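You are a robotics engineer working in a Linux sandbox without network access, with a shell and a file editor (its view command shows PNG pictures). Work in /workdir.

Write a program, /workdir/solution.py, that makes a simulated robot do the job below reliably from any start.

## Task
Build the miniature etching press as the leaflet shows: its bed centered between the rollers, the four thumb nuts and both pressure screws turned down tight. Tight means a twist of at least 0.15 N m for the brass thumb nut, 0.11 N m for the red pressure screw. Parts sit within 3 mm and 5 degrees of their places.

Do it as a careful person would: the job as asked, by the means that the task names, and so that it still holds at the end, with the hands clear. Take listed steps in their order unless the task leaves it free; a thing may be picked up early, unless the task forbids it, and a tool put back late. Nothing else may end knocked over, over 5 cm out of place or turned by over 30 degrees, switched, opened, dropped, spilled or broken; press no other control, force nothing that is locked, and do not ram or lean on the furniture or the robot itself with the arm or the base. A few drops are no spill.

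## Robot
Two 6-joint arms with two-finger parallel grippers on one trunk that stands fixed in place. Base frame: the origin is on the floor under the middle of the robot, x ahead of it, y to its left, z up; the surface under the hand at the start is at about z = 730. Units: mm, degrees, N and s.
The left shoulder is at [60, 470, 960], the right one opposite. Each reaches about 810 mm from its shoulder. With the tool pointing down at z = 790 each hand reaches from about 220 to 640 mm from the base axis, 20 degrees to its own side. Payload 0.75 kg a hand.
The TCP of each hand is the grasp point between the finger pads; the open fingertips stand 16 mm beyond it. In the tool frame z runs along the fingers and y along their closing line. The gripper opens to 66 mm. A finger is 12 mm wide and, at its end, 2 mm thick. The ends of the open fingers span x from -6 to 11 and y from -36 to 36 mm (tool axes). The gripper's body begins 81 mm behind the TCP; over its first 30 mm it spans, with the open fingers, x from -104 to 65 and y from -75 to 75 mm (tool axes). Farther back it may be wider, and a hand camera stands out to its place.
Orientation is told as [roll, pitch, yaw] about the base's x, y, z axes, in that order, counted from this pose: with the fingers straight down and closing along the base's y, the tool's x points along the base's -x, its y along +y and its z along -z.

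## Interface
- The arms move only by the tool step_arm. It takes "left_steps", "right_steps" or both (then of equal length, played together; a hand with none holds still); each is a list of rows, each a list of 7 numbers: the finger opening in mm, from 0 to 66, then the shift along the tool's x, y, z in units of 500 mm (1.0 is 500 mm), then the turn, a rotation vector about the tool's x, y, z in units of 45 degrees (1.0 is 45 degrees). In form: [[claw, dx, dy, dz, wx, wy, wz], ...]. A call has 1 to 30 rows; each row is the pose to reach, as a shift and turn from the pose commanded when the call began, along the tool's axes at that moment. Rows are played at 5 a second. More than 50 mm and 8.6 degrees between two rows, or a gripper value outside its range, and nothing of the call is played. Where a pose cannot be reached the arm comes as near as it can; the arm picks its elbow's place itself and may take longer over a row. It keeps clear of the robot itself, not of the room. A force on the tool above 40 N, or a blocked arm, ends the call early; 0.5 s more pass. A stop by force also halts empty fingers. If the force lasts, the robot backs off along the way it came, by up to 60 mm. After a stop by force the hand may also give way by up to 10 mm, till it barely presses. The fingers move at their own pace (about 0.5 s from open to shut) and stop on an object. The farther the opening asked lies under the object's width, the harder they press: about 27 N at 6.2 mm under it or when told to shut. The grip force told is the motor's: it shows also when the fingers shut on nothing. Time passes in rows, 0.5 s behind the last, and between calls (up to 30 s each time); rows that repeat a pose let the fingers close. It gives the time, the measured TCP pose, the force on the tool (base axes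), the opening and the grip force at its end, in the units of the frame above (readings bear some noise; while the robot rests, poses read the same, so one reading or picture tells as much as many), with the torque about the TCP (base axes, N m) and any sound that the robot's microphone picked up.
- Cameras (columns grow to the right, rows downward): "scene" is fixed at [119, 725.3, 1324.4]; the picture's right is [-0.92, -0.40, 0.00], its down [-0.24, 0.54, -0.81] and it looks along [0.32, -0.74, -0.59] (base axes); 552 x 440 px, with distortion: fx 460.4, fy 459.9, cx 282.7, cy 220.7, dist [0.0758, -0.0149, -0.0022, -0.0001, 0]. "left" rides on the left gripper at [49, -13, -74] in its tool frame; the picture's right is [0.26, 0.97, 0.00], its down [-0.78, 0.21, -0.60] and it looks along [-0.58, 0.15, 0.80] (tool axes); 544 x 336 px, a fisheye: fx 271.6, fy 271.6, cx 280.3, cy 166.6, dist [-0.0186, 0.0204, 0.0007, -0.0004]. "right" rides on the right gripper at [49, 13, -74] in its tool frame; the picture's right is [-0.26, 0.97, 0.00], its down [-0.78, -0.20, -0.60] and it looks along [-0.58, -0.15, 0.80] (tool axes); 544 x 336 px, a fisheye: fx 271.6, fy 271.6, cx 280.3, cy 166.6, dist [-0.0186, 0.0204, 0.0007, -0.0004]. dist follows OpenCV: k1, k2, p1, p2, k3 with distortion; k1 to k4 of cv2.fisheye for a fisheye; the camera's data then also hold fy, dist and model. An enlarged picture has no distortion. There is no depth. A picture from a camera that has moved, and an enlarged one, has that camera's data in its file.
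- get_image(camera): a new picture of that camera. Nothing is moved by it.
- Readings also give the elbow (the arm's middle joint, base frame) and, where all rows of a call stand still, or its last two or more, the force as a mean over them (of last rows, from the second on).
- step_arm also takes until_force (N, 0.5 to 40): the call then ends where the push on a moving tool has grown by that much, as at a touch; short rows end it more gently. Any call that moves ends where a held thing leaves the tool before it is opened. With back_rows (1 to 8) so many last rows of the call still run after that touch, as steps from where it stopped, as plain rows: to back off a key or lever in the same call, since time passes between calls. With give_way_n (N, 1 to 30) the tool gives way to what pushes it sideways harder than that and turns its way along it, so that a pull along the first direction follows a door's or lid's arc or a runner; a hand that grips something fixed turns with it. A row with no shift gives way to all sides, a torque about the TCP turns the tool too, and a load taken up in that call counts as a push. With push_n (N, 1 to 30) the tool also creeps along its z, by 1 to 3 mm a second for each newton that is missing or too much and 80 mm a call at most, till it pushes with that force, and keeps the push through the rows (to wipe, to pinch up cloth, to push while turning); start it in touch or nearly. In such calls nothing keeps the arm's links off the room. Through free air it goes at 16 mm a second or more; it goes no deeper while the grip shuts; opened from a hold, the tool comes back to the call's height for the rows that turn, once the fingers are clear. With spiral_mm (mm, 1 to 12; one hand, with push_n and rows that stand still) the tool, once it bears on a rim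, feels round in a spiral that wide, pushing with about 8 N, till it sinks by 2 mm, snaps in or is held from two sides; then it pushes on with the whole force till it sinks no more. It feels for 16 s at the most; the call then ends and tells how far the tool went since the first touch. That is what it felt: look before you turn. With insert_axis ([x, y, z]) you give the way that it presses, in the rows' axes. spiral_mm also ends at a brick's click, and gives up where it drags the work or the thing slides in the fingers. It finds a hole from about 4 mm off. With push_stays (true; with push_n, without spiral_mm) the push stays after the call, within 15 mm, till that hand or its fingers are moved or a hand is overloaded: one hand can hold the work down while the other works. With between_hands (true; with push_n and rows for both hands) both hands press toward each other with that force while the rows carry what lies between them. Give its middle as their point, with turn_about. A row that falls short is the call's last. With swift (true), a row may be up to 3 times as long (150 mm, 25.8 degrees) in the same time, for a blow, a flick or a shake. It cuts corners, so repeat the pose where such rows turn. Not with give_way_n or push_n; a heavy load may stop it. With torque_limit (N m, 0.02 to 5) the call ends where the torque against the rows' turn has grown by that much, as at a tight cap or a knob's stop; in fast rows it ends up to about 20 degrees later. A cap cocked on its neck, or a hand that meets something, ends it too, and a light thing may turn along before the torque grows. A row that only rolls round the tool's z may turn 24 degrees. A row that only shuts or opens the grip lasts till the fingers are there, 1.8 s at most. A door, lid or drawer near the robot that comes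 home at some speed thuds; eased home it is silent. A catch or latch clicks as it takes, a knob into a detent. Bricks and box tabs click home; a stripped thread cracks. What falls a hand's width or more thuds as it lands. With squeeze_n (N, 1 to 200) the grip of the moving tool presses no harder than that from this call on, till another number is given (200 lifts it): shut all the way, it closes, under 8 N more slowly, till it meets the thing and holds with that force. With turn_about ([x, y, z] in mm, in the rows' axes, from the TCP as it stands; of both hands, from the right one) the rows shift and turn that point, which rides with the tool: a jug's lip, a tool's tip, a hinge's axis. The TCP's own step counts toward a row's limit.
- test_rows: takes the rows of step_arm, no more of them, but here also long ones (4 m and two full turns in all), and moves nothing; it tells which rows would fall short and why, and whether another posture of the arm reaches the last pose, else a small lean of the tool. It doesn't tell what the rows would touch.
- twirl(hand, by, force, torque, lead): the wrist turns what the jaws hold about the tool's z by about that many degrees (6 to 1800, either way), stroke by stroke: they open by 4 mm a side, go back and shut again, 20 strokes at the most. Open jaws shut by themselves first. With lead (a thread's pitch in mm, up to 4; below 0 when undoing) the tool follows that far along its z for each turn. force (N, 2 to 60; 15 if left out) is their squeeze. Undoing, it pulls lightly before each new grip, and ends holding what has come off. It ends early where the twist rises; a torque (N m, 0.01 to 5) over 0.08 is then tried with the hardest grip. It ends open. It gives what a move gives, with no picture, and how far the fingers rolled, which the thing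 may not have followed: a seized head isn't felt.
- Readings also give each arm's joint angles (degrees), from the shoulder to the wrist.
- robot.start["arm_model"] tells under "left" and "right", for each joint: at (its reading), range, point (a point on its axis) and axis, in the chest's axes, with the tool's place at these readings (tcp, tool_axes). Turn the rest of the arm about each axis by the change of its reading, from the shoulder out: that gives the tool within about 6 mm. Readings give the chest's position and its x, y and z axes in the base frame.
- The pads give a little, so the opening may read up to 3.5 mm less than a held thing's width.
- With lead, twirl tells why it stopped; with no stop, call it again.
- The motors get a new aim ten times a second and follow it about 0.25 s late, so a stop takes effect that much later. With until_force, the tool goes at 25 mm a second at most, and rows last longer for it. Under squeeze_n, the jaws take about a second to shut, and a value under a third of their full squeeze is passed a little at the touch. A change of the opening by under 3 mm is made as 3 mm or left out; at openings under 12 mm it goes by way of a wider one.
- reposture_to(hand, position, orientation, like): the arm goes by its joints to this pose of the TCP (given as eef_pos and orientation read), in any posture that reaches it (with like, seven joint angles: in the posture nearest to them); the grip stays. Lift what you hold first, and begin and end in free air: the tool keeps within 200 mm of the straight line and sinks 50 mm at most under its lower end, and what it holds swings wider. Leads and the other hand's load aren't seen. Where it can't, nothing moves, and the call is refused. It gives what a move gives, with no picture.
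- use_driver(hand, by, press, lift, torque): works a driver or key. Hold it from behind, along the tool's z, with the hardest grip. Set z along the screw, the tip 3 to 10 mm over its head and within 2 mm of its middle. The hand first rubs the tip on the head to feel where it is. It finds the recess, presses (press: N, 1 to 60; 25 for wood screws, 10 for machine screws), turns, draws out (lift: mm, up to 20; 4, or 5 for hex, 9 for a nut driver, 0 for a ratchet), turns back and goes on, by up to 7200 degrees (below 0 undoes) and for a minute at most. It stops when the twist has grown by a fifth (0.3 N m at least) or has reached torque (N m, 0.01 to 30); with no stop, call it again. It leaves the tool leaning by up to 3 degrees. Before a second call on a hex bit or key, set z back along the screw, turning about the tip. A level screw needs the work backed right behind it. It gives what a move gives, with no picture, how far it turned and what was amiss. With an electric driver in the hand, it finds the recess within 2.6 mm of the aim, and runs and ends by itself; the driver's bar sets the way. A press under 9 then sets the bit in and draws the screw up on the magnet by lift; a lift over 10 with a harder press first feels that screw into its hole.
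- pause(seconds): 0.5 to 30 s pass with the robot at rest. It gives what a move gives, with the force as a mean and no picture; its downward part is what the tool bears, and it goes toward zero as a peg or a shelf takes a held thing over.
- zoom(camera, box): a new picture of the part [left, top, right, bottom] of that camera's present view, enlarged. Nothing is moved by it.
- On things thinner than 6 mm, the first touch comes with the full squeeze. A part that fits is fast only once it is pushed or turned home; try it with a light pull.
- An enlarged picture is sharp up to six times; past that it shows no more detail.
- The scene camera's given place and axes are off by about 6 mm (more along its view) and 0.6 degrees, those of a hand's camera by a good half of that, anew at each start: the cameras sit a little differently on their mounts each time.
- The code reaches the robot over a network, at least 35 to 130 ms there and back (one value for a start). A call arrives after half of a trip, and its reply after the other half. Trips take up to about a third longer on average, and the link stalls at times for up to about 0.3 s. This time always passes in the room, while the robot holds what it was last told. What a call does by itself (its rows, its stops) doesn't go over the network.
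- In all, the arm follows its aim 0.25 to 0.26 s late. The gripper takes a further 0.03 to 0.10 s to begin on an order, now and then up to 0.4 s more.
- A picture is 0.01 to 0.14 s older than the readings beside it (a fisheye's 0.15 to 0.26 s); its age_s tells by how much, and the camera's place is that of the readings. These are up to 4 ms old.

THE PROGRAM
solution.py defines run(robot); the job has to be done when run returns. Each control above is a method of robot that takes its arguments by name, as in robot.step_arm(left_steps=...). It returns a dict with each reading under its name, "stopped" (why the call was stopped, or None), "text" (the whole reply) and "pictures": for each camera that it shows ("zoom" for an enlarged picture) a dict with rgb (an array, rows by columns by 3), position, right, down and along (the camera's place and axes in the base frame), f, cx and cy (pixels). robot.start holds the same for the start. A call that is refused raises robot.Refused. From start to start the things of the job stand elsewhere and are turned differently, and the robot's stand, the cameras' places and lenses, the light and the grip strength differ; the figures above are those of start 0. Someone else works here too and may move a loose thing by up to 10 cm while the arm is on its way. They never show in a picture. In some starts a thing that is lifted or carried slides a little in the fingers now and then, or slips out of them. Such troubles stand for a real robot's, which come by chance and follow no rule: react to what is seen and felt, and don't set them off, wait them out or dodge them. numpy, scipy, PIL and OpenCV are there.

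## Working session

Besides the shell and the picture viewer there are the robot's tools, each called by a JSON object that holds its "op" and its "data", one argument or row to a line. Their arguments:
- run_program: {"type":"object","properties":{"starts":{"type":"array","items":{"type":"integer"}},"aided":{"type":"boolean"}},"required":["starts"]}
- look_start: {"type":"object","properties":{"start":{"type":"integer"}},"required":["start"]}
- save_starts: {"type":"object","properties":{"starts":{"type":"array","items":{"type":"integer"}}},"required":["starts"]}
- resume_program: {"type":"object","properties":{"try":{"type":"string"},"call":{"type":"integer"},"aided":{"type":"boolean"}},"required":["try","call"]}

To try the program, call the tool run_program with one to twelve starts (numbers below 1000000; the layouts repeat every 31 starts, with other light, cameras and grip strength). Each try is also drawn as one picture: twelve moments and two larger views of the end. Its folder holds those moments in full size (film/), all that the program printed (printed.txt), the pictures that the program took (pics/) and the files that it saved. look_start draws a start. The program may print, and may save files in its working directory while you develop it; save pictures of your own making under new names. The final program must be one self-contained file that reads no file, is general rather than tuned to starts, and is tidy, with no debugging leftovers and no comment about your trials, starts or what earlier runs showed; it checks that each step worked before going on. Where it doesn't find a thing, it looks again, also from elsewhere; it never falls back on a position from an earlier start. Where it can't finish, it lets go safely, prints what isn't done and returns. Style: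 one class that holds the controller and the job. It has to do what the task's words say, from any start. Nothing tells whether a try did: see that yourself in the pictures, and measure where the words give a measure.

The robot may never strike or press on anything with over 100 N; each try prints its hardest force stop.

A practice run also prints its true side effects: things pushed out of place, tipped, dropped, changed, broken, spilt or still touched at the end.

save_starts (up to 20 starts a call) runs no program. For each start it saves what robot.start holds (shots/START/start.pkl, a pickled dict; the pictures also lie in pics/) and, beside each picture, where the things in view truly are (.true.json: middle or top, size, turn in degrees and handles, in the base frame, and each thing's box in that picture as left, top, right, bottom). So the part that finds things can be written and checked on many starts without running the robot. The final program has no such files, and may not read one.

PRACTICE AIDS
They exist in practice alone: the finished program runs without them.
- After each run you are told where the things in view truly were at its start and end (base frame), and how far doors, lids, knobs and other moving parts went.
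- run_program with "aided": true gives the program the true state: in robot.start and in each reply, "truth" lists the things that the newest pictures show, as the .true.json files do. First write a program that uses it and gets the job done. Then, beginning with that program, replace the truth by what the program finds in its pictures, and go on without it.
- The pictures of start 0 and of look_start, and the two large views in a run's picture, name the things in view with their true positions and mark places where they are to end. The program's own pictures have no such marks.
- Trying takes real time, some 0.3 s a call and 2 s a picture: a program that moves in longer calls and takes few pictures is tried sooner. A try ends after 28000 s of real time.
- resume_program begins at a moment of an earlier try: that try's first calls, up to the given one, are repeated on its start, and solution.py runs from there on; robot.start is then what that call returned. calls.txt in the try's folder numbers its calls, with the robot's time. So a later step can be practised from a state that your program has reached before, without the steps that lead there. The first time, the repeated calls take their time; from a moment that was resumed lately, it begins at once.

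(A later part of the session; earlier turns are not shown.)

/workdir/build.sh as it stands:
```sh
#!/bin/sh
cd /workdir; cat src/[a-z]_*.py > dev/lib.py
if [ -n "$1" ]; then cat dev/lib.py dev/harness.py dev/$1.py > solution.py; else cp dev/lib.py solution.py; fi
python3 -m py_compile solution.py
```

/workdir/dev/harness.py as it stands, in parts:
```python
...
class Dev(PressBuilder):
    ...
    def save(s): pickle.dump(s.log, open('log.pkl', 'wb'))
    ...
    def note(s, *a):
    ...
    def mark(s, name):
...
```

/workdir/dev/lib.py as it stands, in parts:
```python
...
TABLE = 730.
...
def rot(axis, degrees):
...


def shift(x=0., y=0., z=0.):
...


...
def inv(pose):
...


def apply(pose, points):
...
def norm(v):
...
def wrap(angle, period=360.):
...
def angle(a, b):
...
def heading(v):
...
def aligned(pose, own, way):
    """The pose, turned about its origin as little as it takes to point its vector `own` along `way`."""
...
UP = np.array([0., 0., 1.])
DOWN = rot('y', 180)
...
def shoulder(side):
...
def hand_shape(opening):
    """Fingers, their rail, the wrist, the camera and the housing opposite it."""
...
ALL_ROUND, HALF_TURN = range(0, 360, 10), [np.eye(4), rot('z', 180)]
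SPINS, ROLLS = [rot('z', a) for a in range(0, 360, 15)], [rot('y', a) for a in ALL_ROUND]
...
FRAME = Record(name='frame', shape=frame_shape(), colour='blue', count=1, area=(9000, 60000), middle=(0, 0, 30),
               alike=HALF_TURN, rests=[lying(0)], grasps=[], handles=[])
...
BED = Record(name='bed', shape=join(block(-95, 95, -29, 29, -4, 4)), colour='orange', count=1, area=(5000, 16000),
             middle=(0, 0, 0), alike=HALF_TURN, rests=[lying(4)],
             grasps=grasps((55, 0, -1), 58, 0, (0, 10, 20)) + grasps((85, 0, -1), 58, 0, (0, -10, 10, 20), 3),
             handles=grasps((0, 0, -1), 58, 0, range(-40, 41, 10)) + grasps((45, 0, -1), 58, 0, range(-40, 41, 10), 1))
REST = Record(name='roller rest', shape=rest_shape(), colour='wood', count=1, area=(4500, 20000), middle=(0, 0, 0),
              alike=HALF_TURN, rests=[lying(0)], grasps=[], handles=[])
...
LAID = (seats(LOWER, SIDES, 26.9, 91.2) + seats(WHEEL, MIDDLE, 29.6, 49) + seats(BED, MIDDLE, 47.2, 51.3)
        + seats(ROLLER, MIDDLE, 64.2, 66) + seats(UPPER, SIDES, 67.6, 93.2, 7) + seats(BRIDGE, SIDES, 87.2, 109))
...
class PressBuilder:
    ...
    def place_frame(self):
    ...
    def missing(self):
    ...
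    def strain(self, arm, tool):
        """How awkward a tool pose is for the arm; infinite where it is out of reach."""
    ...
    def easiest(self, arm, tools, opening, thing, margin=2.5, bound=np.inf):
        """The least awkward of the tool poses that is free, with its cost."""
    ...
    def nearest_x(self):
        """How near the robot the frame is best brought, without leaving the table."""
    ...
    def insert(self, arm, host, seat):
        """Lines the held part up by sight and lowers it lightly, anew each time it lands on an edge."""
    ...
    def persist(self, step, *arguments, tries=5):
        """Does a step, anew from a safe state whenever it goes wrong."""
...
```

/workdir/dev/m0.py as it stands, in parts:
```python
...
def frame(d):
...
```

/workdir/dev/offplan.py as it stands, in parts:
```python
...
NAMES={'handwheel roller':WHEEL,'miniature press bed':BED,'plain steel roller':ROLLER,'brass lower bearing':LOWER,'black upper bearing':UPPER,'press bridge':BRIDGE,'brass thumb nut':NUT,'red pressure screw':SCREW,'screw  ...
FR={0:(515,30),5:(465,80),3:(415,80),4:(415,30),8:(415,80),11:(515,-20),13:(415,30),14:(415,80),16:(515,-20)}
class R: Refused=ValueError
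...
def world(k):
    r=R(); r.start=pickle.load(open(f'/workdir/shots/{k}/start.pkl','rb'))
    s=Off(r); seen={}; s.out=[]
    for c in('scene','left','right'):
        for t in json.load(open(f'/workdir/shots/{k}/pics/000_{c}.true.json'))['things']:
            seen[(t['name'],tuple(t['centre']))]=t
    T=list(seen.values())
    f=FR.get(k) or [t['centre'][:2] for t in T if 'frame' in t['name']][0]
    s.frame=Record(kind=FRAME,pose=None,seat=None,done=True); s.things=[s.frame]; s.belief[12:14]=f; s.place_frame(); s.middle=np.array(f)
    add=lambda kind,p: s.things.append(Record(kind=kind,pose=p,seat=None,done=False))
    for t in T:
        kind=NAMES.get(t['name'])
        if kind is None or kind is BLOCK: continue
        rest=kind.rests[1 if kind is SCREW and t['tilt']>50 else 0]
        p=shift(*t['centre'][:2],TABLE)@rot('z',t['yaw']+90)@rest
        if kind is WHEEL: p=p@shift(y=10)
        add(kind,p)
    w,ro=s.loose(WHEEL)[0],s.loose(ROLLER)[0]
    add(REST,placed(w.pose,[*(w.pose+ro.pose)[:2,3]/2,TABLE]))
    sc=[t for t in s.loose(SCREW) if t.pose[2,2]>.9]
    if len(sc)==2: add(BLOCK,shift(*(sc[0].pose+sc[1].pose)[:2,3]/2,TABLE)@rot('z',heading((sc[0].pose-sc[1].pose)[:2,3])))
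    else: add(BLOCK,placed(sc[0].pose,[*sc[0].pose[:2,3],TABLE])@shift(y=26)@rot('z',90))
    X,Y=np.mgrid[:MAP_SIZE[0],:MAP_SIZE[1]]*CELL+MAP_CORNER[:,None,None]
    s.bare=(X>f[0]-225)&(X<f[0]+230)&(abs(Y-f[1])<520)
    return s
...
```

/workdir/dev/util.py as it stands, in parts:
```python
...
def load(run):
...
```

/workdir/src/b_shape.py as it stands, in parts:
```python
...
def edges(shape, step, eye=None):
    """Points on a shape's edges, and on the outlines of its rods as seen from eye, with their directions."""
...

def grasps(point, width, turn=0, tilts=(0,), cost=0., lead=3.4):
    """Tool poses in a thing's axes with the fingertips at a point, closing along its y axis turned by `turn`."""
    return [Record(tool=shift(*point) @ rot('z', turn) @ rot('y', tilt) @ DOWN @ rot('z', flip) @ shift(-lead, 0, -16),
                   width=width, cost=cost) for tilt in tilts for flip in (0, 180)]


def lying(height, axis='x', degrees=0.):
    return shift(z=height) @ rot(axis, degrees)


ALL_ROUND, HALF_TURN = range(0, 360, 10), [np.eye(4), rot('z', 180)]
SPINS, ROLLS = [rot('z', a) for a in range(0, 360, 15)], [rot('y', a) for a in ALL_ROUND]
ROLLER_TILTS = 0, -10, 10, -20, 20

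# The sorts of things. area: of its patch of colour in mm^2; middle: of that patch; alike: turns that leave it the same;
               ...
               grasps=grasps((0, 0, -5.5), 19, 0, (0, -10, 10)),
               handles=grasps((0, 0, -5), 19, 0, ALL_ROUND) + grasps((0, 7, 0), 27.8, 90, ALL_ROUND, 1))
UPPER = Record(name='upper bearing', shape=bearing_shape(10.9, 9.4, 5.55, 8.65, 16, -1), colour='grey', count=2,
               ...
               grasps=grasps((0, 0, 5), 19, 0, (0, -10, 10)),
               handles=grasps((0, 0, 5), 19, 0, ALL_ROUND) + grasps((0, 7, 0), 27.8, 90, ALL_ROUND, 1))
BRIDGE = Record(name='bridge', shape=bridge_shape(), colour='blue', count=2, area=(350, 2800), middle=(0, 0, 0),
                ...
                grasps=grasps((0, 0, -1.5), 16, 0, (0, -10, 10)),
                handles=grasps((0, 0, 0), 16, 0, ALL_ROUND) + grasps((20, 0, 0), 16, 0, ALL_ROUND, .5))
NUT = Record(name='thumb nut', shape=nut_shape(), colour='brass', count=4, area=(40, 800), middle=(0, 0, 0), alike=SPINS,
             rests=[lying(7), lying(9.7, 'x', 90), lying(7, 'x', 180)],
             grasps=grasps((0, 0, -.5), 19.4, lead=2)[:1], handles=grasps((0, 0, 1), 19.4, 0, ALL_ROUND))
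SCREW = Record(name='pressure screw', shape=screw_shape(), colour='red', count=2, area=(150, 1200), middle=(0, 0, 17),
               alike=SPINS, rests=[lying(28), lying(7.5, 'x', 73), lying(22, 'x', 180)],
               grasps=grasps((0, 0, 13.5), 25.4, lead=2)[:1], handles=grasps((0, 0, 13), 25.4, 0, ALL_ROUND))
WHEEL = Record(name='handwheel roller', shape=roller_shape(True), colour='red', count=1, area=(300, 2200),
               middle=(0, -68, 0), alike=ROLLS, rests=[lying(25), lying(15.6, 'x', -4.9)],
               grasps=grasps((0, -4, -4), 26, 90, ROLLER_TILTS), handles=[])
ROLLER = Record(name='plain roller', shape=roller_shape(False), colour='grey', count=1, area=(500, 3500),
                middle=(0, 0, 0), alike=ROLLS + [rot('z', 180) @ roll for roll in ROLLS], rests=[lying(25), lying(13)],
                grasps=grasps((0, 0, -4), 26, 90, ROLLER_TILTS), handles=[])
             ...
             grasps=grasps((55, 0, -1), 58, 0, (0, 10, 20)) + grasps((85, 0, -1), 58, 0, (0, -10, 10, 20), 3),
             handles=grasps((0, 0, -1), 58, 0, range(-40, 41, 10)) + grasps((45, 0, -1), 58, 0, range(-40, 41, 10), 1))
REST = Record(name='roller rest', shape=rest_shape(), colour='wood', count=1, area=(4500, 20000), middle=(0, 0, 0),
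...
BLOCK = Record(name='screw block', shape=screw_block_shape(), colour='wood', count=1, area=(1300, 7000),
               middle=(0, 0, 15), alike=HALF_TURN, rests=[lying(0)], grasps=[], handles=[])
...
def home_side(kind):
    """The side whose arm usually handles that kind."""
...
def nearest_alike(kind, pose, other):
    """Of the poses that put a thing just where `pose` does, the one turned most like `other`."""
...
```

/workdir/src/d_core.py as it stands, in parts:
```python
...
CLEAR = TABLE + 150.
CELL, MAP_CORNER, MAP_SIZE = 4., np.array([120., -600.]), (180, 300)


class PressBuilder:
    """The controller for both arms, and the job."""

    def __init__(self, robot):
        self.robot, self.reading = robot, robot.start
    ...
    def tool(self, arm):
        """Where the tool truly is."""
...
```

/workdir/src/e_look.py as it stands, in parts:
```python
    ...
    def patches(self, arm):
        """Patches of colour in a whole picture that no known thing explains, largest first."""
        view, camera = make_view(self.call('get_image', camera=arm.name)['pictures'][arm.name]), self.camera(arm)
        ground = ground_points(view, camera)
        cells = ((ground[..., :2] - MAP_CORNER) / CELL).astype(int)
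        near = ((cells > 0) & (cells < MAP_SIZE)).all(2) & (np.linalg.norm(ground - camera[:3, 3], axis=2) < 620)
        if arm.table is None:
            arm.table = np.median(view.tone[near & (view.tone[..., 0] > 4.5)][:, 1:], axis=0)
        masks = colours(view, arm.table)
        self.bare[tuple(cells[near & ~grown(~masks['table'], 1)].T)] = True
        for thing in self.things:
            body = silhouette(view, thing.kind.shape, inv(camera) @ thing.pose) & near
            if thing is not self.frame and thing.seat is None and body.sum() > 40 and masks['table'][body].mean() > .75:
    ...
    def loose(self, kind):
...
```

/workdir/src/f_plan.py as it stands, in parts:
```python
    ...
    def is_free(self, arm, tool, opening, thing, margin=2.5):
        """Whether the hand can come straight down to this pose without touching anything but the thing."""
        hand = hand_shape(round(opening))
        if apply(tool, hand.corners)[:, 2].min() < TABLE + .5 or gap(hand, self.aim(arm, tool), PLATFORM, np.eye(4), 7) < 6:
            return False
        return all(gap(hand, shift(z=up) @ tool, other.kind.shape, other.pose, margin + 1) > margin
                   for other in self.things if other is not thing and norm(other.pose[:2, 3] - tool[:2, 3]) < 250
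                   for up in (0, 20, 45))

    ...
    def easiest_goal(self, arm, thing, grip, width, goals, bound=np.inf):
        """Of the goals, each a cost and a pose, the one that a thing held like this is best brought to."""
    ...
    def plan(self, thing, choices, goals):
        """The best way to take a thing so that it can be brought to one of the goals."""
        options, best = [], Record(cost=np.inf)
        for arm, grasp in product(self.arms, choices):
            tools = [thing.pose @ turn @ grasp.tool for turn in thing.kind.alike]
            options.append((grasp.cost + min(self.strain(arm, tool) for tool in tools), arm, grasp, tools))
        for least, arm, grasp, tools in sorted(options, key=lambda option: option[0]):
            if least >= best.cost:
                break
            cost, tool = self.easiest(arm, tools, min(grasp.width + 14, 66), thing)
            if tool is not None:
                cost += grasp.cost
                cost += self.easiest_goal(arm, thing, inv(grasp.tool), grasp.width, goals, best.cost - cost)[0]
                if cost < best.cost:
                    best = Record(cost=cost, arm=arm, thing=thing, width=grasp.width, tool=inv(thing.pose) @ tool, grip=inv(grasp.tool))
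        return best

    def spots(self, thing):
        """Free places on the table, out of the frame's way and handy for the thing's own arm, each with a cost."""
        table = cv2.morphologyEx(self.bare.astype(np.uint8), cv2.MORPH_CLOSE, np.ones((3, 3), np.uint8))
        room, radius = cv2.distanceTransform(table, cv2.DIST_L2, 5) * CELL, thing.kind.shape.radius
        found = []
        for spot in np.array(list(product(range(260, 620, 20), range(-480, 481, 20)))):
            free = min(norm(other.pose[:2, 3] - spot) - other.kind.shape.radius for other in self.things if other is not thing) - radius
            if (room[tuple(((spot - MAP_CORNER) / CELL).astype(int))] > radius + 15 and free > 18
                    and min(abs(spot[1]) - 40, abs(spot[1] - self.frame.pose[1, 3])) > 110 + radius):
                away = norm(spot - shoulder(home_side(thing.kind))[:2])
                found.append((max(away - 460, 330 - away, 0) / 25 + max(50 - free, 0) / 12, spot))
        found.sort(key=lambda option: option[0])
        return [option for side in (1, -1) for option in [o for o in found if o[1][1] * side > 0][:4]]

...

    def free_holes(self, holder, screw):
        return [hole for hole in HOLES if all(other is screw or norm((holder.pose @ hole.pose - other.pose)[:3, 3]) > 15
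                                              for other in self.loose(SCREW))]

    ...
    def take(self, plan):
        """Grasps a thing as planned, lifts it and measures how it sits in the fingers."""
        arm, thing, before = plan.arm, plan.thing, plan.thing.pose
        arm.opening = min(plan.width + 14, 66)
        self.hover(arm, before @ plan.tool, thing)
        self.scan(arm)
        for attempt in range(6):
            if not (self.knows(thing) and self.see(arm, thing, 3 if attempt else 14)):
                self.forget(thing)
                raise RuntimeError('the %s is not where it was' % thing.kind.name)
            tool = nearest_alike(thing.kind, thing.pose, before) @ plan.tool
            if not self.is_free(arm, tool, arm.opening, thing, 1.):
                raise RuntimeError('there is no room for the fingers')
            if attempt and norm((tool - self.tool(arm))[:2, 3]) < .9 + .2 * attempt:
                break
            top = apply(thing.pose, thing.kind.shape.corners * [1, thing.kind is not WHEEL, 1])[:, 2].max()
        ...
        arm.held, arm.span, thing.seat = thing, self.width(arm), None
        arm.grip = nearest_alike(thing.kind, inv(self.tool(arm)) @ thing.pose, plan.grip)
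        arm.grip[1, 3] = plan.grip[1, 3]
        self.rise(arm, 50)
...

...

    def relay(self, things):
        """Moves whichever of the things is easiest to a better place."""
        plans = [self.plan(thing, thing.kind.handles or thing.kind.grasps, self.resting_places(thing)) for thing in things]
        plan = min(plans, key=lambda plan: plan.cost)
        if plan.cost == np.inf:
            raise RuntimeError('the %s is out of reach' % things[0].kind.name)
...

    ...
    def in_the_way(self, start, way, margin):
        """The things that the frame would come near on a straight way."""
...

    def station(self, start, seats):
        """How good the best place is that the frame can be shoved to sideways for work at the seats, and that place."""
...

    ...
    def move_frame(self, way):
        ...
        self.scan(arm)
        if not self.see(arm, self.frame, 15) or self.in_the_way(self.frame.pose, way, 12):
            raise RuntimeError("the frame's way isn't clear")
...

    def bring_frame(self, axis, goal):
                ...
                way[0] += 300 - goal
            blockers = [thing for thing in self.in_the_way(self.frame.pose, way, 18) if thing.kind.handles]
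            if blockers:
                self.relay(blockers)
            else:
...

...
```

View /workdir/pics/a.png

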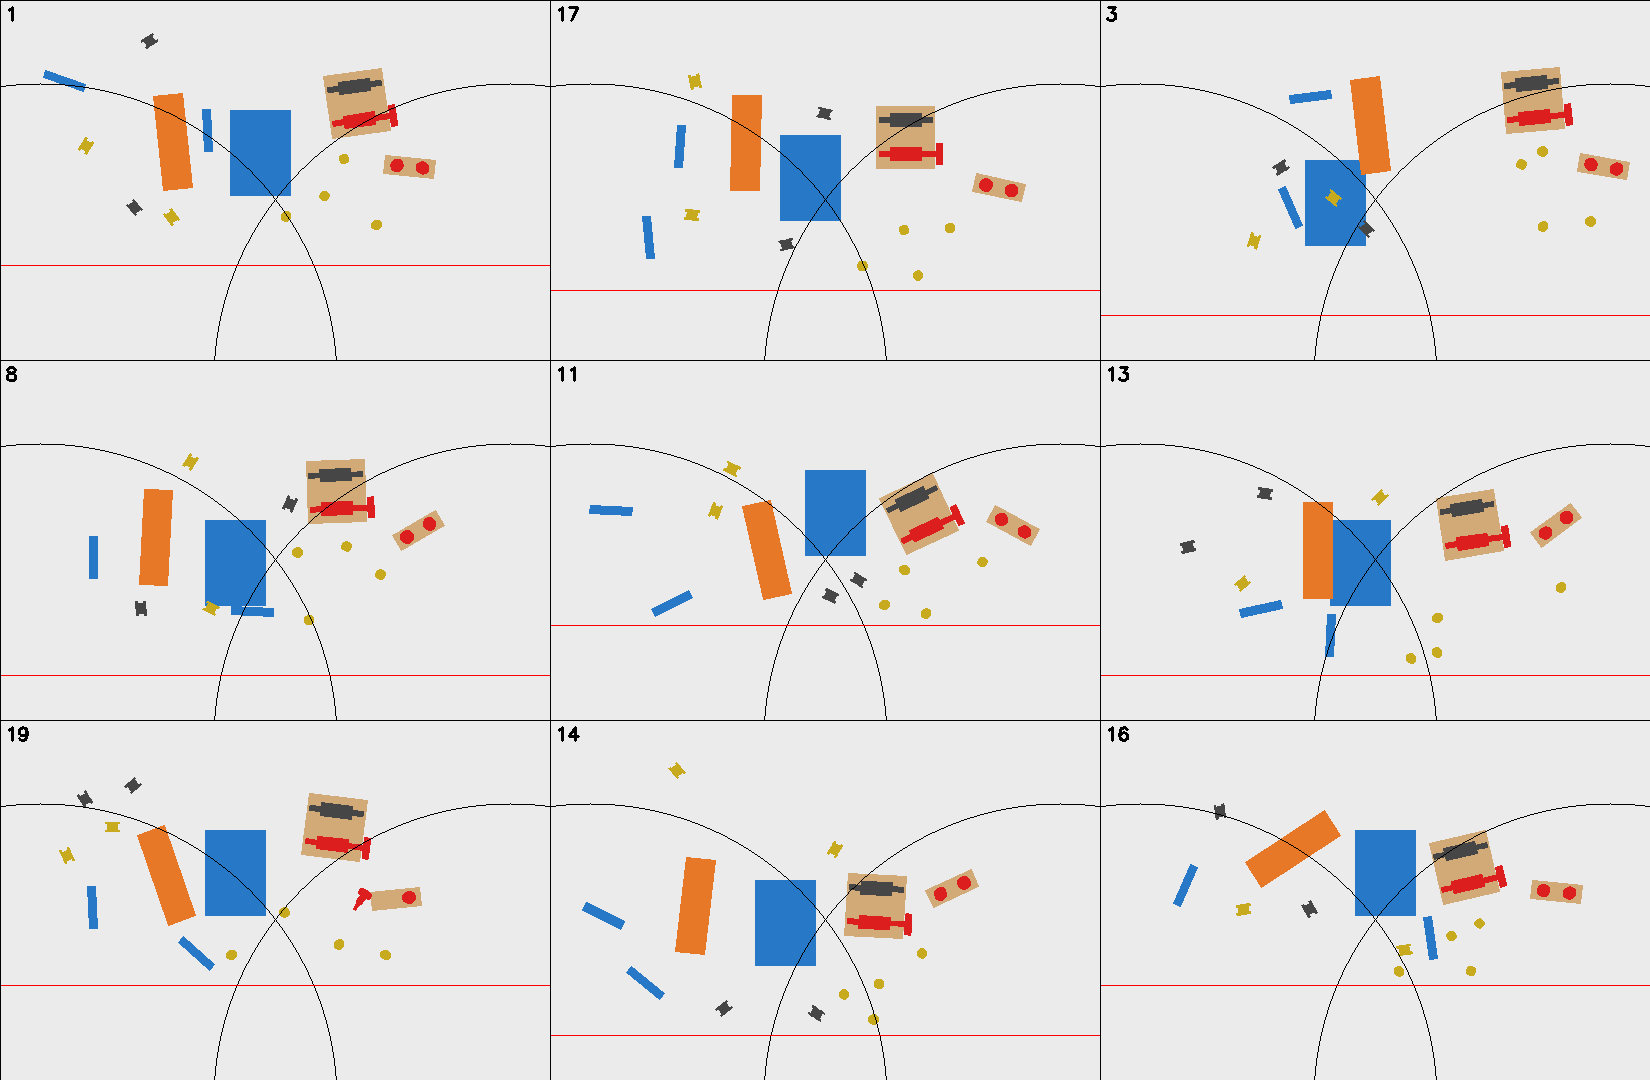

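```bash
cd /workdir && python3 - <<'E'
p='/workdir/src/f_plan.py'
s=open(p).read()
a=s.index("    def spots(self, thing):"); b=s.index("    def free_holes(")
s=s[:a]+'''    def room_for(self, thing):
        """For each cell of the table: how far it is from other things, from unseen ground and from the frame's ways."""
        free = cv2.morphologyEx(self.bare.astype(np.uint8), cv2.MORPH_CLOSE, np.ones((3, 3), np.uint8))
        for other in [thing, *self.things] if self.holder(thing) is None else self.things:
            if other is not thing or self.holder(thing) is None:
                outline = cv2.convexHull(cells_of(apply(other.pose, other.kind.shape.corners))[:, ::-1].astype(np.int32))
                cv2.fillConvexPoly(free, outline, int(other is thing))
        x, y = self.frame.pose[:2, 3]
        (_, low), (far, high) = cells_of(np.array([[0, min(y, -50) - 85], [x + 100, max(y, 45) + 85]]))
        free[:far, low:high] = 0
        return cv2.distanceTransform(free, cv2.DIST_L2, 5) * CELL

    def resting_places(self, thing):
        """Free poses to put a thing aside in, each with a cost: upright, or else lying so that it can be stood up next."""
        kind, goals, room = thing.kind, [], self.room_for(thing)
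        if kind is SCREW:
            goals = [(0., holder.pose @ hole.pose) for holder in self.loose(BLOCK) for hole in self.free_holes(holder, thing)]
        spots = np.array(list(product(range(260, 620, 20), range(-480, 481, 20), [TABLE])))
        away = np.linalg.norm((spots - shoulder(home_side(kind)))[:, :2], axis=1)
        for rest in kind.rests[kind in (SCREW, WHEEL, ROLLER):]:
            for turn in range(0, 360, 360 if kind is NUT and rest[2, 2] > .9 else 30) if rest[2, 2] > -.9 else ():
                pose = rot('z', turn) @ rest
                cells = cells_of(spots[:, None] + apply(pose, edges(kind.shape, 16.)[0]))
                free = room[cells[..., 0], cells[..., 1]].min(1)
                costs = np.maximum(np.abs(away - 400) - 65, 0) / 25 + np.maximum(45 - free, 0) / 10 + 1e3 * (free < 16)
                for side in 1, -1:
                    for k in np.argsort(costs + 1e3 * (spots[:, 1] * side < 0))[:3]:
                        if costs[k] < 1e3 and spots[k, 1] * side > 0:
                            awry = abs(wrap(heading(pose[:2, 2]) - heading(shoulder(side) - spots[k])))
                            goals.append((costs[k] + (0 if rest[2, 2] > .9 else 30 + awry / 15), shift(*spots[k]) @ pose))
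        return sorted(goals, key=lambda goal: goal[0])

'''+s[b:]
s=s.replace('''        for other in [thing, *self.things] if self.holder(thing) is None else self.things:
            if other is not thing or self.holder(thing) is None:
                outline = cv2.convexHull(cells_of(apply(other.pose, other.kind.shape.corners))[:, ::-1].astype(np.int32))
                cv2.fillConvexPoly(free, outline, int(other is thing))
''','''        for other in sorted(self.things, key=lambda other: other is not thing):
            outline = cv2.convexHull(cells_of(apply(other.pose, other.kind.shape.corners))[:, ::-1].astype(np.int32))
            cv2.fillConvexPoly(free, outline, int(other is thing))
''')
s=s.replace('''                   for other in self.things if other is not thing and norm(other.pose[:2, 3] - tool[:2, 3]) < 250
''','''                   for other in self.things if other is not thing and (thing is not self.frame or other.seat is None)
                   and norm(other.pose[:2, 3] - tool[:2, 3]) < 250
''')
s=s.replace("tool=inv(thing.pose) @ tool, grip=inv(grasp.tool))","tool=inv(thing.pose) @ tool, grip=grasp.grip)")
s=s.replace("self.easiest_goal(arm, thing, inv(grasp.tool), grasp.width","self.easiest_goal(arm, thing, grasp.grip, grasp.width")
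s=s.replace('''        arm.grip = nearest_alike(thing.kind, inv(self.tool(arm)) @ thing.pose, plan.grip)
''','''        arm.grip = aligned(nearest_alike(thing.kind, inv(self.tool(arm)) @ thing.pose, plan.grip), plan.grip[1, :3], [0, 1, 0])
''')
s=s.replace("self.in_the_way(self.frame.pose, way, 12)","self.in_the_way(self.frame.pose, way, 9)").replace("self.in_the_way(self.frame.pose, way, 18)","self.in_the_way(self.frame.pose, way, 14)")
open(p,'w').write(s)

p='/workdir/src/b_shape.py'
s=open(p).read()
a=s.index("def grasps(point"); b=s.index("def lying(")
s=s[:a]+'''def grasps(point, width, turn=0, tilts=(0,), cost=0., lead=3.4, skews=(0,)):
    """Tool poses in a thing's axes with the fingertips at a point, closing along its y axis turned by `turn`.

    Fingers that come askew turn the thing square as they shut.
    """
    tools = [shift(*point) @ rot('z', turn) @ rot('y', tilt) @ DOWN @ rot('z', flip) @ shift(-lead, 0, -16)
             for tilt in tilts for flip in (0, 180)]
    return [Record(tool=rot('z', skew) @ tool, grip=inv(tool), width=width, cost=cost + abs(skew) / 3) for tool in tools for skew in skews]


'''+s[b:]
s=s.replace("ROLLER_TILTS = 0, -10, 10, -20, 20\n","ROLLER_TILTS, SKEWS = (0, -10, 10, -20, 20), (0, -10, 10, -20, 20)\n")
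s=s.replace("handles=grasps((0, 0, -5), 19, 0, ALL_ROUND) + grasps((0, 7, 0), 27.8, 90, ALL_ROUND, 1))","handles=grasps((0, 0, -5), 19, 0, ALL_ROUND, skews=SKEWS) + grasps((0, 7, 0), 27.8, 90, ALL_ROUND, 1, skews=SKEWS))")
s=s.replace("handles=grasps((0, 0, 5), 19, 0, ALL_ROUND) + grasps((0, 7, 0), 27.8, 90, ALL_ROUND, 1))","handles=grasps((0, 0, 5), 19, 0, ALL_ROUND, skews=SKEWS) + grasps((0, 7, 0), 27.8, 90, ALL_ROUND, 1, skews=SKEWS))")
s=s.replace("handles=grasps((0, 0, 0), 16, 0, ALL_ROUND) + grasps((20, 0, 0), 16, 0, ALL_ROUND, .5))","handles=grasps((0, 0, 0), 16, 0, ALL_ROUND, skews=SKEWS) + grasps((20, 0, 0), 16, 0, ALL_ROUND, .5))")
open(p,'w').write(s)

p='/workdir/src/d_core.py'
s=open(p).read()
s=s.replace('''(180, 300)

''','''(180, 300)


def cells_of(points):
    return ((points[..., :2] - MAP_CORNER) / CELL).astype(int)

''',1)
open(p,'w').write(s)
p='/workdir/src/e_look.py'
s=open(p).read()
s=s.replace("cells = ((ground[..., :2] - MAP_CORNER) / CELL).astype(int)","cells = cells_of(ground)")
open(p,'w').write(s)
p='/workdir/dev/offplan.py'
s=open(p).read()
s=s.replace("3:(415,80),4:(415,30),8:(415,80),11:(515,-20),13:(415,30)","3:(515,-120),4:(415,30),8:(465,80),11:(515,-20),13:(415,-20)").replace("way,12)","way,9)")
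open(p,'w').write(s)
E
cat > dev/offall.sh <<'E'
#!/bin/sh
cd /workdir; (python3 dev/offplan.py 0 1 2 3 4 5 6 7 8 9 > /tmp/o1 2>&1 & python3 dev/offplan.py 10 11 12 13 14 15 16 17 18 19 > /tmp/o2 2>&1; wait); cat /tmp/o1 /tmp/o2 | sed -E 's/ [lr]:[a-z]+\([-0-9,]+\)c[0-1]\.[0-9] t[0-9]+ r5[0-7][0-9] t[0-9]+/ ./g; s/ [lr]:[a-z]+\([-0-9,]+\)c[0-1]\.[0-9] t[0-9]+ r4[0-9][0-9] t[0-9]+/ ./g; s/ [lr]:[a-z]+\([-0-9,]+\)c[0-2]\.[0-9] t[0-9]+ ASIDE\([-0-9,]+\)/ A/g'
E
chmod +x dev/offall.sh; ./build.sh && dev/offall.sh
```

```text
0 [515  30] 2s A FRAME l->[354.  30.] . A . . . . . . . . A A FRAME l->[354. -50.] . . . . . .
1 [515.  30.] 2s A FRAME l->[354.  30.] . . . . r:plain(648,-158)c2.3 t31 r552 t10 . l:upper(739,252)c18.0 t50 ASIDE(420,400,741) . . l:bridg(659,422)c3.3 t20 ASIDE(420,360,735) . A FRAME l->[354. -50.] . . . . . .
2 [465. -70.] 1s A FRAME r->[306. -70.] FRAME r->[306.   2.] . . . . . . l:upper(637,230)c2.6 t10 r520 t10 . . FRAME l->[306. -18.] . . . . . .
3 [ 515 -120] 1s FRAME r->[ 354. -120.] A A FRAME r->[354.  24.] . . . !!!! the bed is out of reach
4 [415  30] 2s FRAME l->[300.  30.] . . . . . . . . l:bridg(562,87)c3.4 t20 ASIDE(400,460,735) . A FRAME l->[300. -18.] . . A . A . . .
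5 [465  80] 2s FRAME l->[306.  80.] FRAME l->[306.  44.] . l:lower(716,293)c5.8 t30 ASIDE(520,480,739) . . . . . . . . A A FRAME l->[306. -20.] . . . . . .
6 [515.  30.] 2s A FRAME l->[354.  30.] . A . . . . . . . . FRAME l->[354. -34.] r:thumb(411,-297)c1.0 t0 r586 t0 . . A . . .
7 [515. -20.] 3s FRAME r->[354. -20.] A FRAME r->[354.  24.] . . . . . l:upper(680,246)c4.4 t30 ASIDE(420,260,741) . l:upper(708,188)c7.9 t40 ASIDE(440,220,741) . . . A A FRAME l->[354. -48.] . . . . . .
8 [465  80] 3s A A FRAME l->[306.  80.] FRAME l->[306.  44.] . A . . . . . l:upper(533,-29)c7.9 t40 ASIDE(440,220,741) . . . A FRAME l->[306. -20.] . . . . . .
9 [515.  30.] 5s A r:lower(482,-65)c11.1 t10 ASIDE(340,-180,739) FRAME l->[354.  30.] . . . . . . l:upper(675,348)c3.1 t20 ASIDE(400,220,741) . . . A FRAME l->[354. -50.] . . . . . !!!! the pressure screw is out of reach
10 [465. -70.] 3s A A FRAME r->[306. -70.] FRAME r->[306.   2.] . . . . . . A . . . FRAME l->[306. -18.] . . . . . .
11 [515 -20] 3s A A FRAME r->[354. -20.] A FRAME r->[354.  24.] . A . . . . . . . . A FRAME l->[354. -48.] . . . . . .
12 [415. -20.] 3s A l:lower(238,-39)c4.4 t10 ASIDE(420,400,739) FRAME r->[300. -20.] A FRAME r->[300.   0.] . . . . . . . . . FRAME l->[300. -16.] . . . . . .
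13 [415 -20] 2s A FRAME r->[300. -20.] FRAME r->[300.   0.] . l:lower(546,-9)c5.2 t30 ASIDE(400,220,739) . . . . . . . l:bridg(270,90)c17.4 t50 ASIDE(280,200,735) . FRAME l->[300. -16.] . . . . . .
14 [415  80] 4s A FRAME l->[300.  80.] FRAME l->[288.  80.] FRAME l->[288.  52.] l:lower(562,-19)c7.8 t40 ASIDE(480,360,739) . l:lower(720,297)c8.7 t40 ASIDE(460,360,739) . . . . . A . . . A FRAME l->[288. -12.] . . . r:thumb(222,-96)c11.8 t50 ASIDE(460,-380,737) . . .
15 [465.  80.] 2s A A FRAME l->[306.  80.] FRAME l->[306.  44.] . l:lower(688,289)c3.1 t20 ASIDE(440,360,739) . . . . . . . . FRAME l->[306. -20.] . . . . . .
16 [515 -20] 2s A A FRAME r->[354. -20.] FRAME r->[354.  24.] . . . . . . . . . FRAME l->[354. -48.] . . . . . .
17 [465.  30.] 2s A FRAME l->[306.  30.] . A . . . . . l:upper(594,2)c15.5 t40 ASIDE(440,440,741) . . . A FRAME l->[306. -18.] . . . . . .
18 [415.  80.] 3s A FRAME l->[300.  80.] FRAME l->[288.  80.] FRAME l->[288.  52.] . . . . . . . . . A A FRAME l->[288. -12.] . . . . . .
19 [515.  80.] 3s A A FRAME l->[354.  80.] A FRAME l->[354.  24.] . . . . r:plain(639,-122)c2.9 t31 r547 t10 . l:upper(690,285)c4.5 t30 ASIDE(400,280,741) . . . A FRAME l->[354. -48.] . . . . . !!!! the pressure screw is out of reach
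```

```bash
cd /workdir && grep -i -E "screw" runs/008_start9/notes.txt | tail -8; for k in 9 19; do python3 -c "
import json,glob
for f in glob.glob('shots/$k/pics/*.true.json'):
  for t in json.load(open(f))['things']:
    if 'screw' in t['name']: print(f[-16:],t)"; done; ls runs/008_start9 runs/008_start9/film | head -40
```

```text
_scene.true.json {'name': 'red pressure screw', 'centre': [508.0, -169.0, 739.0], 'size': [26.0, 26.0, 44.0], 'yaw': 11.0, 'tilt': 73, 'foot_top_z': [718.0, 760.0], 'box': [274, 191, 289, 201]}
_scene.true.json {'name': 'red pressure screw', 'centre': [497.0, -254.0, 758.0], 'size': [26.0, 26.0, 44.0], 'yaw': -101.0, 'tilt': 0, 'foot_top_z': [736.0, 780.0], 'box': [290, 162, 296, 174]}
_right.true.json {'name': 'red pressure screw', 'centre': [508.0, -169.0, 739.0], 'size': [26.0, 26.0, 44.0], 'yaw': 11.0, 'tilt': 73, 'foot_top_z': [718.0, 760.0], 'box': [298, 134, 314, 156]}
_right.true.json {'name': 'red pressure screw', 'centre': [497.0, -254.0, 758.0], 'size': [26.0, 26.0, 44.0], 'yaw': -101.0, 'tilt': 0, 'foot_top_z': [736.0, 780.0], 'box': [248, 155, 263, 172]}
0_left.true.json {'name': 'red pressure screw', 'centre': [508.0, -169.0, 739.0], 'size': [26.0, 26.0, 44.0], 'yaw': 11.0, 'tilt': 73, 'foot_top_z': [718.0, 760.0]}
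0_left.true.json {'name': 'red pressure screw', 'centre': [497.0, -254.0, 758.0], 'size': [26.0, 26.0, 44.0], 'yaw': -101.0, 'tilt': 0, 'foot_top_z': [736.0, 780.0], 'box': [50, 90, 67, 103]}
_scene.true.json {'name': 'red pressure screw', 'centre': [460.0, -170.0, 739.0], 'size': [26.0, 26.0, 44.0], 'yaw': -35.0, 'tilt': 73, 'foot_top_z': [718.0, 760.0], 'box': [344, 203, 355, 213]}
_scene.true.json {'name': 'red pressure screw', 'centre': [466.0, -267.0, 758.0], 'size': [26.0, 26.0, 44.0], 'yaw': -84.0, 'tilt': 0, 'foot_top_z': [736.0, 780.0], 'box': [356, 174, 366, 186]}
_right.true.json {'name': 'red pressure screw', 'centre': [460.0, -170.0, 739.0], 'size': [26.0, 26.0, 44.0], 'yaw': -35.0, 'tilt': 73, 'foot_top_z': [718.0, 760.0], 'box': [201, 128, 226, 151]}
_right.true.json {'name': 'red pressure screw', 'centre': [466.0, -267.0, 758.0], 'size': [26.0, 26.0, 44.0], 'yaw': -84.0, 'tilt': 0, 'foot_top_z': [736.0, 780.0]}
0_left.true.json {'name': 'red pressure screw', 'centre': [460.0, -170.0, 739.0], 'size': [26.0, 26.0, 44.0], 'yaw': -35.0, 'tilt': 73, 'foot_top_z': [718.0, 760.0], 'box': [30, 55, 51, 78]}
0_left.true.json {'name': 'red pressure screw', 'centre': [466.0, -267.0, 758.0], 'size': [26.0, 26.0, 44.0], 'yaw': -84.0, 'tilt': 0, 'foot_top_z': [736.0, 780.0], 'box': [-17, 66, 3, 90]}
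runs/008_start9:
calls.txt
film
film.png
log.pkl
pics
printed.txt
solution.py

runs/008_start9/film:
00_0s.png
01_5s.png
02_5s.png
03_12s.png
04_12s.png
05_20s.png
06_20s.png
07_26s.png
08_26s.png
09_32s.png
10_32s.png
11_37s.pnggrep: runs/008_start9/notes.txt: No such file or directory
```

```bash
cd /workdir && cat > /tmp/a.py <<'E'
import sys; sys.path.insert(0,'/workdir/dev')
from offplan import *
for k in 9,19:
    s=world(k); s.belief[12:14]=354,-50; s.place_frame()
    s.things=[t for t in s.things if t.kind in(FRAME,SCREW,BLOCK,REST)]
    for t in s.things: print(t.kind.name,t.pose[:3,3],heading(t.pose[:2,0]),heading(t.pose[:2,2]))
    t=[t for t in s.loose(SCREW) if t.pose[2,2]<.9][0]
    G=s.resting_places(t); print([(round(c),g[:3,3]) for c,g in G[:4]])
    for gr in SCREW.handles[::2]:
        tools=[t.pose@turn@gr.tool for turn in SPINS]
        c=min(s.strain(s.right,x) for x in tools)
        if c<np.inf:
            e,tool=s.easiest(s.right,tools,39,t)
            print(round(angle(-gr.tool[:3,2],UP)),round(c,1),e,s.easiest_goal(s.right,t,gr.grip,25,G)[0], max(apply(x,hand_shape(39).corners)[:,2].min() for x in tools if s.strain(s.right,x)<np.inf))
E
python3 /tmp/a.py
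```

```text
frame [354. -50. 730.] 0.0 0.0
pressure screw [ 508. -169.  738.] 101.0 11.0
pressure screw [ 497. -254.  758.] -11.0 0.0
roller rest [ 610. -192.  730.] -5.0 0.0
screw block [ 502. -228.  730.] 79.0 0.0
[(0, array([ 507., -203.,  758.])), (30, array([ 380., -240.,  738.])), (30, array([ 500., -420.,  738.])), (30, array([ 460., -420.,  738.]))]
70 1.0 inf 30.399108516073003 741.0391523801809
80 1.0 inf 30.481848071869 740.7036723787103
90 1.3 inf 30.978112594445562 739.8682108082542
100 2.1 inf 31.887612905265446 739.0762787126719
110 4.0 inf 33.21037127616213 738.3519385479506
120 6.6 inf 35.04223853175034 737.7171990234617
120 6.7 inf 36.589359932415505 737.6440636532997
110 3.9 inf 34.84835728939705 738.2917570456353
100 1.7 inf 33.49675986293887 739.0308796626978
90 0.6 inf 32.53139477221917 739.8389736377819
80 0.1 inf 31.946437388042696 740.6914854443698
70 0.2 inf 31.73757774295633 741.0443859758052
60 1.8 inf 31.956857016281244 735.0559474188811
frame [354. -50. 730.] 0.0 0.0
pressure screw [ 460. -170.  738.] 55.0 -35.00000000000001
pressure screw [ 466. -267.  758.] 6.000000000000001 0.0
roller rest [ 606. -118.  730.] -7.0 0.0
screw block [ 463. -241.  730.] 96.0 0.0
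[(0, array([ 461., -215.,  758.])), (30, array([ 380., -240.,  738.])), (31, array([ 380., -360.,  738.])), (31, array([ 400., -360.,  738.]))]
30 5.0 inf 1.9335086960363732 737.8908403610831
40 2.8 inf 3.4905142085740084 738.5776369863204
50 1.6 inf 5.78387345404406 739.3471765189493
60 0.7 inf 30.734086204684367 740.1760768896763
70 0.3 inf 30.399108516073003 741.0391523801809
80 0.3 inf 30.481848071869 740.7036723787103
90 0.8 inf 30.978112594445562 739.8682108082542
100 1.8 inf 31.887612905265446 739.0762787126719
110 3.3 inf 33.21037127616213 738.3519385479506
120 5.3 inf 34.94647966144454 737.7171990234617
120 5.6 inf 36.589359932415505 737.6440636532997
110 3.6 inf 34.84835728939705 738.2917570456353
100 1.9 inf 33.49675986293887 739.0308796626978
90 0.8 inf 32.53139477221917 739.8389736377819
80 0.2 inf 31.946437388042696 740.6914854443698
70 0.1 inf 31.73757774295633 741.0443859758052
60 0.4 inf 31.956857016281244 740.1985719951106
50 1.2 inf 5.975809637443121 739.3862496317981
40 2.4 inf 4.009618369128165 738.6321008898219
30 4.4 inf 2.3938343893126572 732.8748581439625
```

```bash
cd /workdir && python3 - <<'E'
p='/workdir/src/b_shape.py'
s=open(p).read()
s=s.replace("cost=0., lead=3.4, skews=(0,)):","cost=0., lead=3.4, deep=0., skews=(0,)):").replace("shift(-lead, 0, -16)","shift(-lead, 0, deep - 16)")
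s=s.replace("handles=grasps((0, 0, 1), 19.4, 0, ALL_ROUND))","handles=grasps((0, 0, 2), 19.4, 0, ALL_ROUND, deep=3))")
s=s.replace("handles=grasps((0, 0, 13), 25.4, 0, ALL_ROUND))","handles=grasps((0, 0, 16.5), 25.4, 0, ALL_ROUND, deep=4.5))")
open(p,'w').write(s)
p='/workdir/src/f_plan.py'
s=open(p).read()
s=s.replace('''    def relay(self, things):
        """Moves whichever of the things is easiest to a better place."""
        plans = [self.plan(thing, thing.kind.handles or thing.kind.grasps, self.resting_places(thing)) for thing in things]
        plan = min(plans, key=lambda plan: plan.cost)
''','''    def plan_relay(self, thing):
        return self.plan(thing, thing.kind.handles or thing.kind.grasps, self.resting_places(thing))

    def relay(self, things):
        """Moves whichever of the things is easiest to a better place."""
        plan = min((self.plan_relay(thing) for thing in things), key=lambda plan: plan.cost)
''')
s=s.replace('''    def station(self, start, seats):''','''    def hemmed_in(self, way):
        """The things that would be much harder to take once the frame has gone that way."""
        near = [thing for thing in self.things if thing.kind.handles and thing.seat is None
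                and norm((thing.pose - self.frame.pose)[:2, 3] - way) < 170 + thing.kind.shape.radius]
        costs = []
        for sign in 1, -1:
            self.belief[12:14] += sign * way
            self.place_frame()
            costs.append([self.plan_relay(thing).cost for thing in near])
        return [thing for thing, then, now in zip(near, *costs) if then > now + 3]

    def station(self, start, seats):''')
s=s.replace('''if thing.kind.handles]
            if blockers:''','''if thing.kind.handles]
            blockers = blockers or self.hemmed_in(way)
            if blockers:''')
open(p,'w').write(s)
p='/workdir/dev/offplan.py'
s=open(p).read()
s=s.replace("@shift(y=26)@rot('z',90)","@shift(y=-26)@rot('z',90)")
open(p,'w').write(s)
E
./build.sh && dev/offall.sh
```

```text
0 [515  30] 4s A FRAME l->[354.  30.] . A . . . . . . . . A A FRAME l->[354. -50.] . . . . . .
1 [515.  30.] 3s A FRAME l->[354.  30.] . . . . r:plain(648,-158)c2.3 t31 r552 t10 . l:upper(739,252)c18.0 t50 ASIDE(420,400,741) . . l:bridg(659,422)c3.3 t20 ASIDE(420,360,735) . A FRAME l->[354. -50.] . . . . . .
2 [465. -70.] 4s A FRAME r->[306. -70.] FRAME r->[306.   2.] . . . . . . l:upper(637,230)c2.6 t10 r520 t10 . . FRAME l->[306. -18.] . . . . . .
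3 [ 515 -120] 2s FRAME r->[ 354. -120.] A A FRAME r->[354.  24.] . . . !!!! the bed is out of reach
4 [415  30] 5s FRAME l->[300.  30.] . . . . . . . . l:bridg(562,87)c3.4 t20 ASIDE(400,460,735) . A FRAME l->[300. -18.] . . A . A . . .
5 [465  80] 6s FRAME l->[306.  80.] FRAME l->[306.  44.] . l:lower(716,293)c5.8 t30 ASIDE(520,480,739) . . . . . . . . A A FRAME l->[306. -20.] . . . . . .
6 [515.  30.] 4s A FRAME l->[354.  30.] . A . . . . . . . . FRAME l->[354. -34.] r:thumb(411,-297)c1.0 t0 r586 t0 . . A . . .
7 [515. -20.] 5s FRAME r->[354. -20.] A FRAME r->[354.  24.] . . . . . l:upper(680,246)c4.4 t30 ASIDE(420,260,741) . l:upper(708,188)c7.9 t40 ASIDE(440,220,741) . . . A A FRAME l->[354. -48.] . . . . . .
8 [465  80] 5s A A FRAME l->[306.  80.] FRAME l->[306.  44.] . A . . . . . l:upper(533,-29)c7.9 t40 ASIDE(440,220,741) . . . A FRAME l->[306. -20.] . . . . . .
9 [515.  30.] 6s A r:lower(482,-65)c11.1 t10 ASIDE(340,-180,739) FRAME l->[354.  30.] . . . . . . l:upper(675,348)c3.1 t20 ASIDE(400,220,741) . . . A FRAME l->[354. -50.] . . . . . r:press(508,-169)c31.3 t3 ASIDE(400,-240,737) r:press(400,-240)c8.0 t26 ASIDE(487,-305,758) .
10 [465. -70.] 4s A A FRAME r->[306. -70.] FRAME r->[306.   2.] . . . . . . A . . . FRAME l->[306. -18.] . . . . . .
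11 [515 -20] 5s A A FRAME r->[354. -20.] A FRAME r->[354.  24.] . A . . . . . . . . A FRAME l->[354. -48.] . . . . . .
12 [415. -20.] 5s A l:lower(238,-39)c4.4 t10 ASIDE(420,400,739) FRAME r->[300. -20.] A FRAME r->[300.   0.] . . . . . . . . . FRAME l->[300. -16.] . . . . . .
13 [415 -20] 6s A FRAME r->[300. -20.] A FRAME r->[300.   0.] . l:lower(546,-9)c5.2 t30 ASIDE(400,220,739) . . . . . . . . FRAME l->[300. -16.] . . . . . .
14 [415  80] 10s A FRAME l->[300.  80.] FRAME l->[288.  80.] FRAME l->[288.  52.] l:lower(562,-19)c7.8 t40 ASIDE(480,360,739) . l:lower(720,297)c8.7 t40 ASIDE(460,360,739) . . . . . A . . . A A FRAME l->[288. -12.] . . . . . .
15 [465.  80.] 4s A A FRAME l->[306.  80.] FRAME l->[306.  44.] . l:lower(688,289)c3.1 t20 ASIDE(440,360,739) . . . . . . . . FRAME l->[306. -20.] . . . . . .
16 [515 -20] 9s A A FRAME r->[354. -20.] FRAME r->[354.  24.] . . . . . . . . . FRAME l->[354. -48.] . . . . . .
17 [465.  30.] 3s A FRAME l->[306.  30.] . A . . . . . l:upper(594,2)c15.5 t40 ASIDE(440,440,741) . . . A FRAME l->[306. -18.] . . . . . .
18 [415.  80.] 5s A FRAME l->[300.  80.] FRAME l->[288.  80.] FRAME l->[288.  52.] . . . . . . . . . A A FRAME l->[288. -12.] . . . . . .
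19 [515.  80.] 5s A A FRAME l->[354.  80.] A FRAME l->[354.  24.] . . . . r:plain(639,-122)c2.9 t31 r547 t10 . l:upper(690,285)c4.5 t30 ASIDE(400,280,741) . . . A FRAME l->[354. -48.] . . . . . r:press(460,-170)c6.2 t33 ASIDE(471,-318,758) .
```

```bash
cd /workdir && cat > /tmp/a.py <<'E'
import sys; sys.path.insert(0,'/workdir/dev')
from offplan import *
s=world(3)
for t in s.things: print(t.kind.name,t.pose[:3,3],round(heading(t.pose[:2,0])))
bed=s.loose(BED)[0]
for f in (515,-120),(354,-120),(354,24):
    s.belief[12:14]=f; s.place_frame()
    G=s.resting_places(bed)
    print(f,len(G),s.plan_relay(bed).cost, s.plan(bed,BED.grasps,[(0.,shift(354,24,TABLE)@LAID[3].pose)]).cost)
    for arm in s.arms:
        print([(round(min(s.strain(arm,bed.pose@h@g.tool) for h in HALF_TURN),1),round(s.easiest(arm,[bed.pose@h@g.tool for h in HALF_TURN],66,bed)[0],1)) for g in BED.handles if min(s.strain(arm,bed.pose@h@g.tool) for h in HALF_TURN)<99])
E
python3 /tmp/a.py
```

```text
frame [ 515. -120.  730.] 0
handwheel roller [ 586. -318.  755.] 5
bed [570.  10. 734.] 7
plain roller [ 654. -312.  755.] 5
lower bearing [425.  84. 739.] -128
upper bearing [363.  18. 741.] 45
bridge [406. 170. 735.] -157
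lower bearing [339. 243. 739.] 161
upper bearing [486. 189. 741.] -58
bridge [627. 130. 735.] 97
thumb nut [ 492. -292.  737.] -31
thumb nut [ 518. -334.  737.] -16
pressure screw [ 492. -431.  758.] -9
thumb nut [ 368. -335.  737.] 21
thumb nut [ 378. -430.  737.] 29
pressure screw [ 483. -482.  758.] -9
roller rest [ 620. -315.  730.] 5
screw block [ 488. -456.  730.] 80
(515, -120) 42 inf 6.0570875161615305
[]
[(np.float64(4.1), inf), (np.float64(4.1), inf)]
(354, -120) 56 inf 6.0570875161615305
[]
[(np.float64(4.1), inf), (np.float64(4.1), inf)]
(354, 24) 56 inf inf
[]
[(np.float64(4.1), inf), (np.float64(4.1), inf)]
```

```bash
cd /workdir && python3 - <<'E'
p='/workdir/src/b_shape.py'
s=open(p).read()
s=s.replace("handles=grasps((0, 0, -1), 58, 0, range(-40, 41, 10)) + grasps((45, 0, -1), 58, 0, range(-40, 41, 10), 1))","handles=[grasp for x in (0, 30, 55, 85) for grasp in grasps((x, 0, -1), 58, 0, range(-40, 41, 10), x * x / 2000)])")
open(p,'w').write(s)
E
cat > dev/x11.py <<'E'
def run(robot):
    s=Dev(robot)
    try:
        s.persist(s.calibrate); s.persist(s.survey)
        print('missing',[k.name for k in s.missing()])
        for t in s.things: s.note(t.kind.name,t.pose[:3,3],round(heading(t.pose[:2,0])))
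        s.note('edge',MAP_CORNER[0] + CELL * np.argmax(s.bare.sum(1) > 25),'nearest',s.nearest_x())
        s.mark('surveyed')
        s.persist(s.bring_frame,0,s.nearest_x(),tries=2)
        s.persist(s.move_for,LAID,tries=2)
        s.mark('station')
        for seat in LAID:
            s.persist(s.lay,seat,tries=2); s.mark(seat.kind.name)
    except RuntimeError as e: print('gave up',e)
    finally: s.save()
E
./build.sh && python3 dev/offplan.py 3 && ./build.sh x11
```

```text
3 [ 515 -120] 4s FRAME r->[ 354. -120.] l:upper(363,18)c0.1 t0 ASIDE(440,280,741) l:lower(425,84)c0.1 t0 ASIDE(360,320,739) l:bed(570,10)c12.9 t30 ASIDE(520,280,734) FRAME r->[354.  24.] l:lower(360,320)c0.5 t10 r557 t10 l:lower(339,243)c0.0 t0 r506 t0 r:handw(586,-318)c0.3 t0 r557 t10 l:bed(520,280)c0.5 t10 r491 t10 r:plain(654,-312)c1.2 t20 r561 t10 l:upper(440,280)c0.5 t10 r559 t10 l:upper(486,189)c0.0 t0 r509 t0 l:bridg(406,170)c0.6 t10 r560 t10 l:bridg(627,130)c10.8 t40 ASIDE(400,260,735) l:bridg(400,260)c0.0 t0 r510 t0 FRAME l->[354. -48.] r:thumb(518,-334)c0.5 t0 r575 t0 r:thumb(368,-335)c0.0 t0 r474 t0 r:thumb(492,-292)c0.0 t0 r544 t0 r:thumb(378,-430)c0.0 t0 r510 t0 r:press(492,-431)c0.0 t0 r496 t0 r:press(483,-482)c0.0 t0 r563 t0
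```

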